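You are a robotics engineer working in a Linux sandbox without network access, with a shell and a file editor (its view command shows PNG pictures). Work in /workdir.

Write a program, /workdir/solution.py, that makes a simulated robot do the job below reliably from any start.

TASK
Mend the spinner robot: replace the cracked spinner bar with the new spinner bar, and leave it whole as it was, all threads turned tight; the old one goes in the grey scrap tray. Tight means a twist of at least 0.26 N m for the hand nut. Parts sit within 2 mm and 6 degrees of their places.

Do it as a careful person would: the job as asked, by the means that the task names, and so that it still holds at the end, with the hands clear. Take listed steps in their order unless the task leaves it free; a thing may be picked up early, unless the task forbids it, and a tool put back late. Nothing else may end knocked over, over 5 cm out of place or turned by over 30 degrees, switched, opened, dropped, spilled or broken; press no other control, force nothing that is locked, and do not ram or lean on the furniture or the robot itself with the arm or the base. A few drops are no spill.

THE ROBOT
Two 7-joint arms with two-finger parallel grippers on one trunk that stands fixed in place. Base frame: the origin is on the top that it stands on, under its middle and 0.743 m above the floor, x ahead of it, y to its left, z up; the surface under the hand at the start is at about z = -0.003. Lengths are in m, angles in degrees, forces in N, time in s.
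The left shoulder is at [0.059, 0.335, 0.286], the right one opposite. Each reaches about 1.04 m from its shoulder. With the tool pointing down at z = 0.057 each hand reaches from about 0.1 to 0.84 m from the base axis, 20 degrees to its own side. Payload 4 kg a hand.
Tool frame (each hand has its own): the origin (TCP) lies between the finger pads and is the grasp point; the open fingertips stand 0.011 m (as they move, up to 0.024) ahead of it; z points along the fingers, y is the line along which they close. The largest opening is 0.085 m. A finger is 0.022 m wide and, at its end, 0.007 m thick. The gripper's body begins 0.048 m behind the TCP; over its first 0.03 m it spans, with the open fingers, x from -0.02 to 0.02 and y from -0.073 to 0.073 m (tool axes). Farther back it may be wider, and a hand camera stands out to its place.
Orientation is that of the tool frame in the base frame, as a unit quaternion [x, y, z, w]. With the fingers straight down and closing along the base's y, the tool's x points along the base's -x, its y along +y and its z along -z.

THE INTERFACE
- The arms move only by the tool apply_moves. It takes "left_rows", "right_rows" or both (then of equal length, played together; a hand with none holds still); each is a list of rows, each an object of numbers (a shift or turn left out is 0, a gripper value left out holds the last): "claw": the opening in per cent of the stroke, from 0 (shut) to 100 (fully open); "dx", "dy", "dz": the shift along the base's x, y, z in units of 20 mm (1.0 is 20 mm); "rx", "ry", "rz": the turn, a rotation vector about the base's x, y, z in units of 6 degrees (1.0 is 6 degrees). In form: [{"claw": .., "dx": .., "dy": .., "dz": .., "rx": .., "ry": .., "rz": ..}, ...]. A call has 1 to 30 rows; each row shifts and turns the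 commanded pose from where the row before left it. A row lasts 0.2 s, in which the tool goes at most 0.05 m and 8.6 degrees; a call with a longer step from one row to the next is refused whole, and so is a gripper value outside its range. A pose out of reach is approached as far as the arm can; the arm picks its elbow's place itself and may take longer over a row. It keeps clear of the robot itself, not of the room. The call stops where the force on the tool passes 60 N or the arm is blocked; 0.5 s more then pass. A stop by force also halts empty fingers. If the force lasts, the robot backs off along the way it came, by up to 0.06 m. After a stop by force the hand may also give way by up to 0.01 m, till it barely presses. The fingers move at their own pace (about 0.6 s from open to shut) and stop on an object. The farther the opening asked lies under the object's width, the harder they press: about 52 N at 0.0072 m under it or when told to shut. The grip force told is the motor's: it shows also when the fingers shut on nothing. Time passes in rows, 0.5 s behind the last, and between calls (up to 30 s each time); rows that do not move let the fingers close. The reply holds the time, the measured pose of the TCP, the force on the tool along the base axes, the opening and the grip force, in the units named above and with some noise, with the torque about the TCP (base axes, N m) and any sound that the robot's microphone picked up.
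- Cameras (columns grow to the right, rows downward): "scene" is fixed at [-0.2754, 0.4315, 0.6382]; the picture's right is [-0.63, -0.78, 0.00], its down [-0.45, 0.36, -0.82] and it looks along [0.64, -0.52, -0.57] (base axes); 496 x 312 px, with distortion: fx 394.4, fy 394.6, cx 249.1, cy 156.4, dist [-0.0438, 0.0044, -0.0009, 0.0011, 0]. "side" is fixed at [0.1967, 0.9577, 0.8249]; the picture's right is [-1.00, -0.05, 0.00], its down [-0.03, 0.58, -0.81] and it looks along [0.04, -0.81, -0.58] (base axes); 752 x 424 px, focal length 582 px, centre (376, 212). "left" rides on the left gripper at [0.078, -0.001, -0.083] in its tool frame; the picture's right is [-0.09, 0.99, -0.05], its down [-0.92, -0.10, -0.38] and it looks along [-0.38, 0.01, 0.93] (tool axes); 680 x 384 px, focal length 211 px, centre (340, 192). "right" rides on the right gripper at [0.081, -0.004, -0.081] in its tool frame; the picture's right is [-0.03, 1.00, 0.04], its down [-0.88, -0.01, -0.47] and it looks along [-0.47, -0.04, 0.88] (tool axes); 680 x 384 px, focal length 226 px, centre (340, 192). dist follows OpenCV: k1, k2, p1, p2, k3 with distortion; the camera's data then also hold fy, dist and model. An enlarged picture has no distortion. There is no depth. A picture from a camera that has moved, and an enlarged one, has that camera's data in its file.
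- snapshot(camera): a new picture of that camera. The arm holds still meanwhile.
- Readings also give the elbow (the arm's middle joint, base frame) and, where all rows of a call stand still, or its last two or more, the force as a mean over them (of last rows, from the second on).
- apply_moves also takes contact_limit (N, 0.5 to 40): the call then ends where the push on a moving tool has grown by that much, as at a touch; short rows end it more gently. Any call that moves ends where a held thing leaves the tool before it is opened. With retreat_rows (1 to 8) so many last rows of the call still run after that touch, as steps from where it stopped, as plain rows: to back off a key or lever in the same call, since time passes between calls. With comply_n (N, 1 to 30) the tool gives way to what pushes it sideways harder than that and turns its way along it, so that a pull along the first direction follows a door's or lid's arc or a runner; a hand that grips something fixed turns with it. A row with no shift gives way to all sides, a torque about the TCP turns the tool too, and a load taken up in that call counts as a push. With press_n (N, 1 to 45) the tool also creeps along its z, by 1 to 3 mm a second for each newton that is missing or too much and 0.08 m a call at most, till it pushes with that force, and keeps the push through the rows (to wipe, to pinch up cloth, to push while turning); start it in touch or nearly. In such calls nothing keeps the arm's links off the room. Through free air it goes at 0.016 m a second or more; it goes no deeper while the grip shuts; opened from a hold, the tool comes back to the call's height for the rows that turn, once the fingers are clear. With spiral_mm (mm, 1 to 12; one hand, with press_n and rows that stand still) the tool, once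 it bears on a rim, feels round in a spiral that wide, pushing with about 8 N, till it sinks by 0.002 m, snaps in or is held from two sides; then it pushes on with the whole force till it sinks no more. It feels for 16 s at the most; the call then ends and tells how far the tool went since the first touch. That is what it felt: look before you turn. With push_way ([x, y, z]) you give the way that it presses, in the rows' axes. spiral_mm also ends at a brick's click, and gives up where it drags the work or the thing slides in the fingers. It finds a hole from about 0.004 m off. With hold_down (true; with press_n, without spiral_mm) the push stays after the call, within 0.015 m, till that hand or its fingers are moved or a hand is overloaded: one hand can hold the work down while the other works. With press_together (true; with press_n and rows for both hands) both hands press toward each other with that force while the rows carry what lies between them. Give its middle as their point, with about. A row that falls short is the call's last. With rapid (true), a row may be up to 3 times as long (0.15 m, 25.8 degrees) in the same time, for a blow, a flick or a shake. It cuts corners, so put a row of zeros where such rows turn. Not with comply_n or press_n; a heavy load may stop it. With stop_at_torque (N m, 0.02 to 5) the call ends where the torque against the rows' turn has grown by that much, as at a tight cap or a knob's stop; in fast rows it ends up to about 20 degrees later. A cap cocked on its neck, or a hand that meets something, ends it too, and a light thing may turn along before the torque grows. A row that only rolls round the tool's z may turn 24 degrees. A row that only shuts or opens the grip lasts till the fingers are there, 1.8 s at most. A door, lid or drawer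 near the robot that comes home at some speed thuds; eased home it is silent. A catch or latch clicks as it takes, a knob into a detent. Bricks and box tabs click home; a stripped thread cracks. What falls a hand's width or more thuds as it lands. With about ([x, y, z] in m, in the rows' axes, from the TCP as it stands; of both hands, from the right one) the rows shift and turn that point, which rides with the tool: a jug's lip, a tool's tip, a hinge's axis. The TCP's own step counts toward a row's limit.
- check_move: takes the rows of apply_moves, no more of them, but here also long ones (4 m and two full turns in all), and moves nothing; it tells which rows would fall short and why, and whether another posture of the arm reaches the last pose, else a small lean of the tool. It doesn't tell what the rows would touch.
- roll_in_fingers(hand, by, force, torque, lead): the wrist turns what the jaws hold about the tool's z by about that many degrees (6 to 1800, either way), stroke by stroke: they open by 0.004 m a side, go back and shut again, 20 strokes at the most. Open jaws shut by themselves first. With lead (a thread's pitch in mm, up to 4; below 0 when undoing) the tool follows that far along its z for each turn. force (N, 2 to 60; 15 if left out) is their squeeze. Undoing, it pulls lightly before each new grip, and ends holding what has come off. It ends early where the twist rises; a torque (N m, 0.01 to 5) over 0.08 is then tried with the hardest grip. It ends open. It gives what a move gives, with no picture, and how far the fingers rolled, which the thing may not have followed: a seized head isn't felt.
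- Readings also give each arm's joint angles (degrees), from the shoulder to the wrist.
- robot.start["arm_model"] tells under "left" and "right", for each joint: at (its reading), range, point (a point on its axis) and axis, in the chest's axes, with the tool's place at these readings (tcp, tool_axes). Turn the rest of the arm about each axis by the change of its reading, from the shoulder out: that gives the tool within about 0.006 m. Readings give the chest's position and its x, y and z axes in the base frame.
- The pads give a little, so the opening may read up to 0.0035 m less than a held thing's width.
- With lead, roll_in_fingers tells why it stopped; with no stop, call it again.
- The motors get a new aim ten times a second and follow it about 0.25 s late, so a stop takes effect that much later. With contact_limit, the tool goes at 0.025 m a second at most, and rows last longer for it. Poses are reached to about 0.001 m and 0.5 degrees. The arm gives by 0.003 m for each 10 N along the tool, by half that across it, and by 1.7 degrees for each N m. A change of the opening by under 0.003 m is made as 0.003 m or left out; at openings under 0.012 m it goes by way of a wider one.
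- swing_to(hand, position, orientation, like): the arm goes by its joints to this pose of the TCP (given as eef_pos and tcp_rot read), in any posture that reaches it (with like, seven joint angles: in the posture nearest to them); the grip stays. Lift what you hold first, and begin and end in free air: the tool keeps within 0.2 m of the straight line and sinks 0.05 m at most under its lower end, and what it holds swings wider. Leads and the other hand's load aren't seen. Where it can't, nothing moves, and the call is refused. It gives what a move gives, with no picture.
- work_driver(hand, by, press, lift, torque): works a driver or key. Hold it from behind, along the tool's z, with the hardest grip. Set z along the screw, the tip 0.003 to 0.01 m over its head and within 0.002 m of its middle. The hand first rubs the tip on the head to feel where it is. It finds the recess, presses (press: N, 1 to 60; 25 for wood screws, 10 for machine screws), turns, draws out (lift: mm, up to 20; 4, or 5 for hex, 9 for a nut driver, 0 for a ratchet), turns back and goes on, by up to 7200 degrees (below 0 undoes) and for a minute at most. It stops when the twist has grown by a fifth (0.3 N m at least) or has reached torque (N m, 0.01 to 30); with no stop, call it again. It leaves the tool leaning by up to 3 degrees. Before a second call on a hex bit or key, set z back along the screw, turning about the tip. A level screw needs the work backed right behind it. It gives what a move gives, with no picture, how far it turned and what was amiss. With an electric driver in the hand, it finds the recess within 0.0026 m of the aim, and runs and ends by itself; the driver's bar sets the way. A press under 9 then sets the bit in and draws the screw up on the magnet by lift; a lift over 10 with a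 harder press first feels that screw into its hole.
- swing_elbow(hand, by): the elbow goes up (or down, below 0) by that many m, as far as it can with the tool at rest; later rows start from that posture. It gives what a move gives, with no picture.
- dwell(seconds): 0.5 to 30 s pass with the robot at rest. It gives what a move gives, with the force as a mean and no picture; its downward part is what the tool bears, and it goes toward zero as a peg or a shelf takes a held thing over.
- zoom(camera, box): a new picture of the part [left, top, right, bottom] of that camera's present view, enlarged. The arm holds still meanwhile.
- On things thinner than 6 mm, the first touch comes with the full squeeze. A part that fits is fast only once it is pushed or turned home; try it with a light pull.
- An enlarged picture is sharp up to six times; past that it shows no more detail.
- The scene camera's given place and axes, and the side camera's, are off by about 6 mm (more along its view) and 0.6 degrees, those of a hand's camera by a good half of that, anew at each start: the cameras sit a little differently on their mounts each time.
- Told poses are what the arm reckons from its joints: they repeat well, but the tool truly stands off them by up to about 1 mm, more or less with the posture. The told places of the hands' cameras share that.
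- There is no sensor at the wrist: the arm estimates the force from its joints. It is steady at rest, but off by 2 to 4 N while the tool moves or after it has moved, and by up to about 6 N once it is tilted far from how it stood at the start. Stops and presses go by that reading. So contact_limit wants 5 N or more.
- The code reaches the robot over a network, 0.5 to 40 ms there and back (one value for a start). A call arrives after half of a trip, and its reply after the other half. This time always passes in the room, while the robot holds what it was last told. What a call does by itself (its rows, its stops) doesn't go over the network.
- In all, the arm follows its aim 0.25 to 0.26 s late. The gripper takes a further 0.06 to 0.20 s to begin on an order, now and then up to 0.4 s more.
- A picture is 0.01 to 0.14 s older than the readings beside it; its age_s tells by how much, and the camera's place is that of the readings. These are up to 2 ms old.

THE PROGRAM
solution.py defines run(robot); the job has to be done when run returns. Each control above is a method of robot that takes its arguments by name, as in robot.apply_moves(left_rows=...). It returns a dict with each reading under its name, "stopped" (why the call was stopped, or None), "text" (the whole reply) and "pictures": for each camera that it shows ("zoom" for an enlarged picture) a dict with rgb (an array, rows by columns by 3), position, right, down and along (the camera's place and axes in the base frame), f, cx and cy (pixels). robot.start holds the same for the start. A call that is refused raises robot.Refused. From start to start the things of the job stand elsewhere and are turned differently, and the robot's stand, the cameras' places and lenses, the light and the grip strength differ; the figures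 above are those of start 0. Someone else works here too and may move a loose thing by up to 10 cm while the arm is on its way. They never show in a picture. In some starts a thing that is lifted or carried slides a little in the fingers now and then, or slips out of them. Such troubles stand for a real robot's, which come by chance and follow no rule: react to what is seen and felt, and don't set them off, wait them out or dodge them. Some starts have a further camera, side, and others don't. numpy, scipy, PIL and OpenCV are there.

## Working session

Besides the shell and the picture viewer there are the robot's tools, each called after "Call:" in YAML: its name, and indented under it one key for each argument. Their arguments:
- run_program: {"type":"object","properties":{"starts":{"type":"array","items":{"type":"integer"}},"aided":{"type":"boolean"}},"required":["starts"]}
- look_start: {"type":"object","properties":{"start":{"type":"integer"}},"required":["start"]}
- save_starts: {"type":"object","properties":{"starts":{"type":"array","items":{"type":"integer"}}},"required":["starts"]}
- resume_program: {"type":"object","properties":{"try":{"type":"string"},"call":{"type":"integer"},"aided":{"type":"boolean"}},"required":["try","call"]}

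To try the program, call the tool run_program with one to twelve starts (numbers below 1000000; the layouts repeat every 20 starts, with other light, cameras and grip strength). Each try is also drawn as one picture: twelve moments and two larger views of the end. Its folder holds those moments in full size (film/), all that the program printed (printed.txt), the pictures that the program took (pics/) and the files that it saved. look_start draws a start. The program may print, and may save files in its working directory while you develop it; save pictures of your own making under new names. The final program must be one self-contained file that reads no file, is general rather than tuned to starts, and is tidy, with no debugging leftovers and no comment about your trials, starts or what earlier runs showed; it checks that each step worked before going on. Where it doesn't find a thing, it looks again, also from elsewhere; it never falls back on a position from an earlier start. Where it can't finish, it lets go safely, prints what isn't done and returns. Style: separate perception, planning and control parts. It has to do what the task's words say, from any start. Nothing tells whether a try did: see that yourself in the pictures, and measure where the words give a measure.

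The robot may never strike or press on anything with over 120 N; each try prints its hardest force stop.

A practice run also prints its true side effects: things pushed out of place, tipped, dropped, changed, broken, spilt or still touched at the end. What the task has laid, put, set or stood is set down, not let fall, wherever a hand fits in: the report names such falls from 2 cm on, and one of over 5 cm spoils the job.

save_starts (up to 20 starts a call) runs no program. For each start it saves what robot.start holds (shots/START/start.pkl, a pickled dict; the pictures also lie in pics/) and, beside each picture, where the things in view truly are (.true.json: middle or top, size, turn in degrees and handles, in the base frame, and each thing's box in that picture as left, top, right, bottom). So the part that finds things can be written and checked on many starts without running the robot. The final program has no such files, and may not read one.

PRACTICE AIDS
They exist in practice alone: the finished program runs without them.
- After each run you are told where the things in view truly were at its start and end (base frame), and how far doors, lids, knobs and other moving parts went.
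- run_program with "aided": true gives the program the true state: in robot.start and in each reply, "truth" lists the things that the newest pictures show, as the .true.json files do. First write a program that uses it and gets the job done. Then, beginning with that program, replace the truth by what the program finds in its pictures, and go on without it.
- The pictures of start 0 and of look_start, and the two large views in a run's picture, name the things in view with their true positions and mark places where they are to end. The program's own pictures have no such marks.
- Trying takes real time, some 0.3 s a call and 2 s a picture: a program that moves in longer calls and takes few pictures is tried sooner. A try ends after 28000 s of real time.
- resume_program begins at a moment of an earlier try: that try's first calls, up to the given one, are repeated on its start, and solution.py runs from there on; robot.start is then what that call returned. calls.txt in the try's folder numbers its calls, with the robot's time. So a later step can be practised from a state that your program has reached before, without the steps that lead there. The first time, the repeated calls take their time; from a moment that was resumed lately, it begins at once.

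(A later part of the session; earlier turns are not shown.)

Call:
run_program:
  starts: [1347,1410,1431,1452,1473,1494,1515,1536,1557,1578,1599]

```text
start 1347: the program ran to its end; ended at 691 s after 534 calls; force stops 0; side effects: none; picture: runs/041_start1347/film.png
truly, at the start (base frame, m): spinner robot middle [0.355, 0.142, 0.057], turned -92.0 degrees; new spinner bar middle [0.364, 0.377, 0.015], turned 178.0 degrees; clamp collar middle [0.36, 0.141, 0.075], turned -92.0 degrees; hand nut middle [0.36, 0.141, 0.088], turned -92.0 degrees; shaft cap middle [0.36, 0.141, 0.106], turned -92.0 degrees; cracked spinner bar middle [0.36, 0.141, 0.065], turned -92.0 degrees; grey scrap tray top [0.352, -0.11, 0.012], turned 83.0 degrees; spinner robot leaflet middle [0.6, 0.025, 0.131], turned -89.0 degrees; scrap tray middle [0.352, -0.11, 0.021], turned 83.0 degrees; spinner work board middle [0.32, 0.114, 0.003], turned -97.0 degrees; insulating tape roll middle [0.673, 0.486, 0.008], turned -43.0 degrees
truly, at the end (base frame, m): spinner robot middle [0.357, 0.14, 0.057], turned -92.0 degrees; new spinner bar middle [0.362, 0.14, 0.065], turned 88.0 degrees; clamp collar middle [0.362, 0.14, 0.075], turned -94.0 degrees; hand nut middle [0.362, 0.14, 0.088], turned 149.0 degrees; shaft cap middle [0.362, 0.14, 0.106], turned -4.0 degrees; cracked spinner bar middle [0.353, -0.11, 0.019], turned -97.0 degrees; grey scrap tray top [0.354, -0.111, 0.012], turned 83.0 degrees; spinner work board middle [0.322, 0.113, 0.003], turned -97.0 degrees; spinner robot leaflet middle [0.6, 0.025, 0.131], turned -89.0 degrees; scrap tray middle [0.354, -0.111, 0.021], turned 83.0 degrees; battery charger middle [0.549, -0.561, 0.017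], turned -105.0 degrees; grease tin middle [0.619, -0.442, 0.016], turned -77.0 degrees
The spinner robot is mended.

start 1410: the program ran to its end; ended at 729 s after 537 calls; force stops 0; side effects: none; picture: runs/041_start1410/film.png
truly, at the start (base frame, m): spinner robot middle [0.383, 0.224, 0.049], turned -107.0 degrees; new spinner bar middle [0.265, 0.25, 0.009], turned -91.0 degrees; clamp collar middle [0.387, 0.223, 0.066], turned -107.0 degrees; hand nut middle [0.387, 0.223, 0.079], turned -107.0 degrees; shaft cap middle [0.387, 0.223, 0.096], turned -107.0 degrees; cracked spinner bar middle [0.387, 0.223, 0.057], turned -107.0 degrees; grey scrap tray top [0.396, -0.042, 0.006], turned 78.0 degrees; scrap tray middle [0.396, -0.042, 0.015], turned 78.0 degrees; masking tape roll middle [0.589, 0.701, 0.005], turned -142.0 degrees; insulating tape roll middle [0.673, 0.636, 0.003], turned -82.0 degrees; spinner robot leaflet middle [0.592, 0.14, 0.126], turned -91.0 degrees; spinner work board middle [0.348, 0.144, -0.002], turned -90.0 degrees
truly, at the end (base frame, m): spinner robot middle [0.388, 0.224, 0.049], turned -108.0 degrees; new spinner bar middle [0.392, 0.223, 0.057], turned -108.0 degrees; clamp collar middle [0.392, 0.223, 0.066], turned -99.0 degrees; hand nut middle [0.393, 0.222, 0.079], turned 144.0 degrees; shaft cap middle [0.393, 0.222, 0.096], turned 166.0 degrees; cracked spinner bar middle [0.399, -0.041, 0.013], turned -103.0 degrees; grey scrap tray top [0.397, -0.042, 0.006], turned 78.0 degrees; spinner work board middle [0.35, 0.144, -0.002], turned -90.0 degrees; spinner robot leaflet middle [0.592, 0.14, 0.126], turned -91.0 degrees; scrap tray middle [0.397, -0.042, 0.015], turned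 78.0 degrees
The spinner robot is mended.

start 1431: the program ran to its end; ended at 749 s after 584 calls; force stops 0; side effects: none; picture: runs/041_start1431/film.png
truly, at the start (base frame, m): spinner robot middle [0.369, 0.106, 0.053], turned -78.0 degrees; new spinner bar middle [0.307, 0.32, 0.012], turned 47.0 degrees; clamp collar middle [0.373, 0.107, 0.072], turned -78.0 degrees; hand nut middle [0.373, 0.107, 0.084], turned -78.0 degrees; shaft cap middle [0.373, 0.107, 0.102], turned -78.0 degrees; cracked spinner bar middle [0.373, 0.107, 0.062], turned -78.0 degrees; grey scrap tray top [0.399, -0.102, 0.009], turned 79.0 degrees; spinner robot leaflet middle [0.612, 0.074, 0.129], turned -99.0 degrees; scrap tray middle [0.399, -0.102, 0.018], turned 79.0 degrees; spinner work board middle [0.357, 0.094, 0.0], turned -94.0 degrees
truly, at the end (base frame, m): spinner robot middle [0.372, 0.103, 0.053], turned -80.0 degrees; new spinner bar middle [0.377, 0.104, 0.062], turned 100.0 degrees; clamp collar middle [0.377, 0.105, 0.072], turned -79.0 degrees; hand nut middle [0.377, 0.104, 0.084], turned -27.0 degrees; shaft cap middle [0.377, 0.104, 0.102], turned -141.0 degrees; cracked spinner bar middle [0.402, -0.101, 0.016], turned -101.0 degrees; grey scrap tray top [0.401, -0.103, 0.009], turned 79.0 degrees; spinner work board middle [0.359, 0.093, 0.0], turned -94.0 degrees; spinner robot leaflet middle [0.612, 0.074, 0.129], turned -99.0 degrees; scrap tray middle [0.401, -0.103, 0.018], turned 79.0 degrees; grease tin middle [0.587, -0.425, 0.015], turned -113.0 degrees
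The spinner robot is mended.

start 1452: the program ran to its end; ended at 700 s after 554 calls; force stops 0; side effects: none; picture: runs/041_start1452/film.png
truly, at the start (base frame, m): spinner robot middle [0.372, 0.137, 0.052], turned -85.0 degrees; new spinner bar middle [0.259, 0.041, 0.011], turned 113.0 degrees; clamp collar middle [0.376, 0.137, 0.07], turned -85.0 degrees; hand nut middle [0.376, 0.137, 0.083], turned -85.0 degrees; shaft cap middle [0.376, 0.137, 0.101], turned -85.0 degrees; cracked spinner bar middle [0.376, 0.137, 0.061], turned -85.0 degrees; grey scrap tray top [0.371, -0.166, 0.007], turned 90.0 degrees; spinner robot leaflet middle [0.589, 0.026, 0.127], turned -86.0 degrees; scrap tray middle [0.371, -0.166, 0.015], turned 90.0 degrees; spinner work board middle [0.314, 0.033, -0.002], turned -90.0 degrees
truly, at the end (base frame, m): spinner robot middle [0.374, 0.134, 0.052], turned -86.0 degrees; new spinner bar middle [0.379, 0.134, 0.061], turned 94.0 degrees; clamp collar middle [0.379, 0.135, 0.07], turned -63.0 degrees; hand nut middle [0.379, 0.134, 0.083], turned 136.0 degrees; shaft cap middle [0.379, 0.134, 0.101], turned -154.0 degrees; cracked spinner bar middle [0.373, -0.164, 0.014], turned -90.0 degrees; grey scrap tray top [0.372, -0.167, 0.007], turned 90.0 degrees; spinner work board middle [0.315, 0.033, -0.002], turned -90.0 degrees; spinner robot leaflet middle [0.589, 0.026, 0.127], turned -86.0 degrees; scrap tray middle [0.372, -0.167, 0.015], turned 90.0 degrees; grease tin middle [0.641, -0.41, 0.011], turned 64.0 degrees
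The spinner robot is mended.

start 1473: the program ran to its end; ended at 773 s after 594 calls; force stops 0; side effects: none; picture: runs/041_start1473/film.png
truly, at the start (base frame, m): spinner robot middle [0.355, 0.003, 0.051], turned -76.0 degrees; new spinner bar middle [0.204, 0.235, 0.008], turned 80.0 degrees; clamp collar middle [0.36, 0.004, 0.07], turned -76.0 degrees; hand nut middle [0.36, 0.004, 0.083], turned -76.0 degrees; shaft cap middle [0.36, 0.004, 0.101], turned -76.0 degrees; cracked spinner bar middle [0.36, 0.004, 0.06], turned -76.0 degrees; grey scrap tray top [0.378, -0.24, 0.004], turned 90.0 degrees; spinner robot leaflet middle [0.549, -0.111, 0.124], turned -92.0 degrees; scrap tray middle [0.378, -0.24, 0.014], turned 90.0 degrees; spinner work board middle [0.316, -0.045, -0.004], turned -92.0 degrees
truly, at the end (base frame, m): spinner robot middle [0.355, -0.001, 0.051], turned -78.0 degrees; new spinner bar middle [0.36, 0.0, 0.06], turned 101.0 degrees; clamp collar middle [0.36, 0.0, 0.069], turned -80.0 degrees; hand nut middle [0.36, 0.0, 0.083], turned 84.0 degrees; shaft cap middle [0.36, 0.0, 0.101], turned 8.0 degrees; cracked spinner bar middle [0.382, -0.239, 0.012], turned -90.0 degrees; grey scrap tray top [0.379, -0.241, 0.004], turned 90.0 degrees; spinner work board middle [0.317, -0.046, -0.004], turned -92.0 degrees; spinner robot leaflet middle [0.549, -0.111, 0.124], turned -92.0 degrees; scrap tray middle [0.379, -0.241, 0.014], turned 90.0 degrees; grease tin middle [0.615, -0.501, 0.009], turned -103.0 degrees; battery charger middle [0.535, -0.649, 0.01], turned -115.0 degrees
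Trying to fit the new bar: the right arm was stopped: stopped in row 4 (right hand): the held thing left the tool; the commanded pose is now the measured one.
Trying to put the hand nut back: the left arm was stopped: stopped in row 4 (left hand): the held thing left the tool; the commanded pose is now the measured one.
The spinner robot is mended.

start 1494: the program ran to its end; ended at 728 s after 531 calls; force stops 0; side effects: none; picture: runs/041_start1494/film.png
truly, at the start (base frame, m): spinner robot middle [0.299, -0.013, 0.046], turned -82.0 degrees; new spinner bar middle [0.322, 0.226, 0.006], turned 29.0 degrees; clamp collar middle [0.303, -0.012, 0.064], turned -82.0 degrees; hand nut middle [0.303, -0.012, 0.077], turned -82.0 degrees; shaft cap middle [0.303, -0.012, 0.095], turned -82.0 degrees; cracked spinner bar middle [0.303, -0.012, 0.055], turned -82.0 degrees; grey scrap tray top [0.362, -0.205, 0.002], turned 108.0 degrees; scrap tray middle [0.362, -0.205, 0.011], turned 108.0 degrees; spinner robot leaflet middle [0.596, 0.012, 0.123], turned -94.0 degrees; spinner work board middle [0.326, -0.004, -0.006], turned -91.0 degrees
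truly, at the end (base frame, m): spinner robot middle [0.3, -0.009, 0.046], turned -84.0 degrees; new spinner bar middle [0.305, -0.009, 0.055], turned 96.0 degrees; clamp collar middle [0.305, -0.009, 0.064], turned -92.0 degrees; hand nut middle [0.305, -0.009, 0.077], turned 20.0 degrees; shaft cap middle [0.305, -0.009, 0.095], turned 64.0 degrees; cracked spinner bar middle [0.366, -0.204, 0.01], turned -72.0 degrees; grey scrap tray top [0.363, -0.208, 0.002], turned 108.0 degrees; spinner work board middle [0.327, -0.006, -0.006], turned -91.0 degrees; scrap tray middle [0.363, -0.208, 0.011], turned 108.0 degrees; spinner robot leaflet middle [0.596, 0.012, 0.123], turned -94.0 degrees; battery charger middle [0.539, -0.649, 0.009], turned -144.0 degrees; grease tin middle [0.615, -0.557, 0.007], turned -37.0 degrees
Trying to push the cap home: the cap is no longer where it was.
The spinner robot is mended.

start 1515: the program ran to its end; ended at 675 s after 524 calls; force stops 0; side effects: none; picture: runs/041_start1515/film.png
truly, at the start (base frame, m): spinner robot middle [0.396, 0.091, 0.052], turned -91.0 degrees; new spinner bar middle [0.31, 0.356, 0.01], turned 12.0 degrees; clamp collar middle [0.4, 0.091, 0.07], turned -91.0 degrees; hand nut middle [0.4, 0.091, 0.083], turned -91.0 degrees; shaft cap middle [0.4, 0.091, 0.101], turned -91.0 degrees; cracked spinner bar middle [0.4, 0.091, 0.06], turned -91.0 degrees; grey scrap tray top [0.393, -0.144, 0.007], turned 86.0 degrees; spinner robot leaflet middle [0.614, 0.028, 0.127], turned -97.0 degrees; scrap tray middle [0.393, -0.144, 0.016], turned 86.0 degrees; spinner work board middle [0.344, 0.074, -0.002], turned -95.0 degrees
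truly, at the end (base frame, m): spinner robot middle [0.397, 0.09, 0.052], turned -94.0 degrees; new spinner bar middle [0.402, 0.09, 0.06], turned -94.0 degrees; clamp collar middle [0.402, 0.09, 0.07], turned -95.0 degrees; hand nut middle [0.402, 0.09, 0.083], turned -179.0 degrees; shaft cap middle [0.402, 0.09, 0.101], turned 176.0 degrees; cracked spinner bar middle [0.395, -0.145, 0.014], turned -94.0 degrees; grey scrap tray top [0.395, -0.146, 0.007], turned 86.0 degrees; spinner work board middle [0.345, 0.072, -0.002], turned -95.0 degrees; spinner robot leaflet middle [0.614, 0.028, 0.127], turned -97.0 degrees; scrap tray middle [0.395, -0.146, 0.016], turned 86.0 degrees; grease tin middle [0.607, -0.404, 0.01], turned -111.0 degrees; battery charger middle [0.608, -0.571, 0.013], turned -99.0 degrees
Trying to fit the new bar: the left arm was stopped: stopped in row 4 (left hand): the held thing left the tool; the commanded pose is now the measured one.
The spinner robot is mended.

start 1536: the program ran to its end; ended at 742 s after 572 calls; force stops 0; side effects: none; picture: runs/041_start1536/film.png
truly, at the start (base frame, m): spinner robot middle [0.329, 0.087, 0.053], turned -121.0 degrees; new spinner bar middle [0.25, 0.282, 0.01], turned -103.0 degrees; clamp collar middle [0.333, 0.085, 0.072], turned -121.0 degrees; hand nut middle [0.333, 0.085, 0.085], turned -121.0 degrees; shaft cap middle [0.333, 0.085, 0.104], turned -121.0 degrees; cracked spinner bar middle [0.333, 0.085, 0.062], turned -121.0 degrees; grey scrap tray top [0.362, -0.162, 0.006], turned 104.0 degrees; insulating tape roll middle [0.65, 0.432, 0.003], turned -94.0 degrees; masking tape roll middle [0.68, 0.591, 0.005], turned 123.0 degrees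; spinner robot leaflet middle [0.596, -0.083, 0.126], turned -97.0 degrees; scrap tray middle [0.362, -0.162, 0.015], turned 104.0 degrees; spinner work board middle [0.323, 0.029, -0.002], turned -94.0 degrees
truly, at the end (base frame, m): spinner robot middle [0.333, 0.084, 0.053], turned -122.0 degrees; new spinner bar middle [0.337, 0.082, 0.062], turned -122.0 degrees; clamp collar middle [0.338, 0.082, 0.072], turned -114.0 degrees; hand nut middle [0.337, 0.082, 0.085], turned 41.0 degrees; shaft cap middle [0.337, 0.082, 0.104], turned 90.0 degrees; cracked spinner bar middle [0.366, -0.158, 0.014], turned -75.0 degrees; grey scrap tray top [0.363, -0.163, 0.006], turned 104.0 degrees; spinner work board middle [0.324, 0.028, -0.002], turned -94.0 degrees; scrap tray middle [0.363, -0.163, 0.015], turned 104.0 degrees; spinner robot leaflet middle [0.596, -0.083, 0.126], turned -97.0 degrees
The spinner robot is mended.

start 1557: the program ran to its end; ended at 655 s after 491 calls; force stops 0; side effects: none; picture: runs/041_start1557/film.png
truly, at the start (base frame, m): spinner robot middle [0.362, -0.029, 0.056], turned -77.0 degrees; new spinner bar middle [0.306, 0.223, 0.013], turned -6.0 degrees; clamp collar middle [0.366, -0.028, 0.074], turned -77.0 degrees; hand nut middle [0.366, -0.028, 0.088], turned -77.0 degrees; shaft cap middle [0.366, -0.028, 0.106], turned -77.0 degrees; cracked spinner bar middle [0.366, -0.028, 0.064], turned -77.0 degrees; grey scrap tray top [0.442, -0.255, 0.01], turned 103.0 degrees; scrap tray middle [0.442, -0.255, 0.019], turned 103.0 degrees; spinner robot leaflet middle [0.622, -0.065, 0.129], turned -87.0 degrees; spinner work board middle [0.358, -0.057, 0.001], turned -87.0 degrees
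truly, at the end (base frame, m): spinner robot middle [0.363, -0.03, 0.056], turned -78.0 degrees; new spinner bar middle [0.369, -0.029, 0.064], turned -78.0 degrees; clamp collar middle [0.368, -0.029, 0.074], turned -86.0 degrees; hand nut middle [0.368, -0.029, 0.088], turned 64.0 degrees; shaft cap middle [0.368, -0.029, 0.106], turned -45.0 degrees; cracked spinner bar middle [0.444, -0.253, 0.017], turned -77.0 degrees; grey scrap tray top [0.442, -0.256, 0.01], turned 103.0 degrees; spinner work board middle [0.359, -0.058, 0.001], turned -87.0 degrees; spinner robot leaflet middle [0.622, -0.065, 0.129], turned -87.0 degrees; scrap tray middle [0.442, -0.256, 0.019], turned 103.0 degrees; grease tin middle [0.662, -0.581, 0.014], turned -59.0 degrees
The spinner robot is mended.

start 1578: the program ran to its end; ended at 767 s after 589 calls; force stops 0; side effects: none; picture: runs/041_start1578/film.png
truly, at the start (base frame, m): spinner robot middle [0.305, -0.029, 0.058], turned -70.0 degrees; new spinner bar middle [0.265, 0.198, 0.016], turned 92.0 degrees; clamp collar middle [0.31, -0.028, 0.077], turned -70.0 degrees; hand nut middle [0.31, -0.028, 0.09], turned -70.0 degrees; shaft cap middle [0.31, -0.028, 0.109], turned -70.0 degrees; cracked spinner bar middle [0.31, -0.028, 0.067], turned -70.0 degrees; grey scrap tray top [0.378, -0.272, 0.012], turned 97.0 degrees; scrap tray middle [0.378, -0.272, 0.021], turned 97.0 degrees; spinner robot leaflet middle [0.599, -0.065, 0.132], turned -92.0 degrees; spinner work board middle [0.328, -0.053, 0.004], turned -87.0 degrees; grease tin middle [0.65, -0.504, 0.017], turned 134.0 degrees
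truly, at the end (base frame, m): spinner robot middle [0.305, -0.031, 0.058], turned -72.0 degrees; new spinner bar middle [0.31, -0.029, 0.067], turned 108.0 degrees; clamp collar middle [0.31, -0.03, 0.077], turned -70.0 degrees; hand nut middle [0.31, -0.029, 0.09], turned 110.0 degrees; shaft cap middle [0.31, -0.029, 0.109], turned 14.0 degrees; cracked spinner bar middle [0.38, -0.272, 0.02], turned -84.0 degrees; grey scrap tray top [0.379, -0.274, 0.012], turned 97.0 degrees; spinner work board middle [0.329, -0.055, 0.004], turned -87.0 degrees; spinner robot leaflet middle [0.599, -0.065, 0.132], turned -92.0 degrees; scrap tray middle [0.379, -0.274, 0.021], turned 97.0 degrees; grease tin middle [0.65, -0.504, 0.017], turned 134.0 degrees
Trying to fit the new bar: the right arm was stopped: stopped in row 5 (right hand): the held thing left the tool; the commanded pose is now the measured one.
The spinner robot is mended.

start 1599: the program ran to its end; ended at 721 s after 563 calls; force stops 0; side effects: none; picture: runs/041_start1599/film.png
truly, at the start (base frame, m): spinner robot middle [0.314, 0.073, 0.053], turned -124.0 degrees; new spinner bar middle [0.284, 0.255, 0.012], turned -4.0 degrees; clamp collar middle [0.318, 0.07, 0.072], turned -124.0 degrees; hand nut middle [0.318, 0.07, 0.085], turned -124.0 degrees; shaft cap middle [0.318, 0.07, 0.103], turned -124.0 degrees; cracked spinner bar middle [0.318, 0.07, 0.062], turned -124.0 degrees; grey scrap tray top [0.343, -0.162, 0.008], turned -86.0 degrees; spinner robot leaflet middle [0.563, -0.027, 0.129], turned -92.0 degrees; scrap tray middle [0.343, -0.162, 0.017], turned -86.0 degrees; spinner work board middle [0.304, 0.02, 0.0], turned -93.0 degrees
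truly, at the end (base frame, m): spinner robot middle [0.317, 0.07, 0.053], turned -125.0 degrees; new spinner bar middle [0.32, 0.067, 0.062], turned -125.0 degrees; clamp collar middle [0.321, 0.067, 0.072], turned -118.0 degrees; hand nut middle [0.321, 0.068, 0.085], turned -172.0 degrees; shaft cap middle [0.321, 0.068, 0.103], turned -158.0 degrees; cracked spinner bar middle [0.346, -0.161, 0.016], turned -86.0 degrees; grey scrap tray top [0.344, -0.163, 0.008], turned -86.0 degrees; spinner work board middle [0.305, 0.019, 0.0], turned -93.0 degrees; spinner robot leaflet middle [0.563, -0.027, 0.129], turned -92.0 degrees; scrap tray middle [0.344, -0.163, 0.017], turned -86.0 degrees; grease tin middle [0.561, -0.501, 0.015], turned 150.0 degrees; battery charger middle [0.527, -0.63, 0.014], turned -149.0 degrees
The spinner robot is mended.
```

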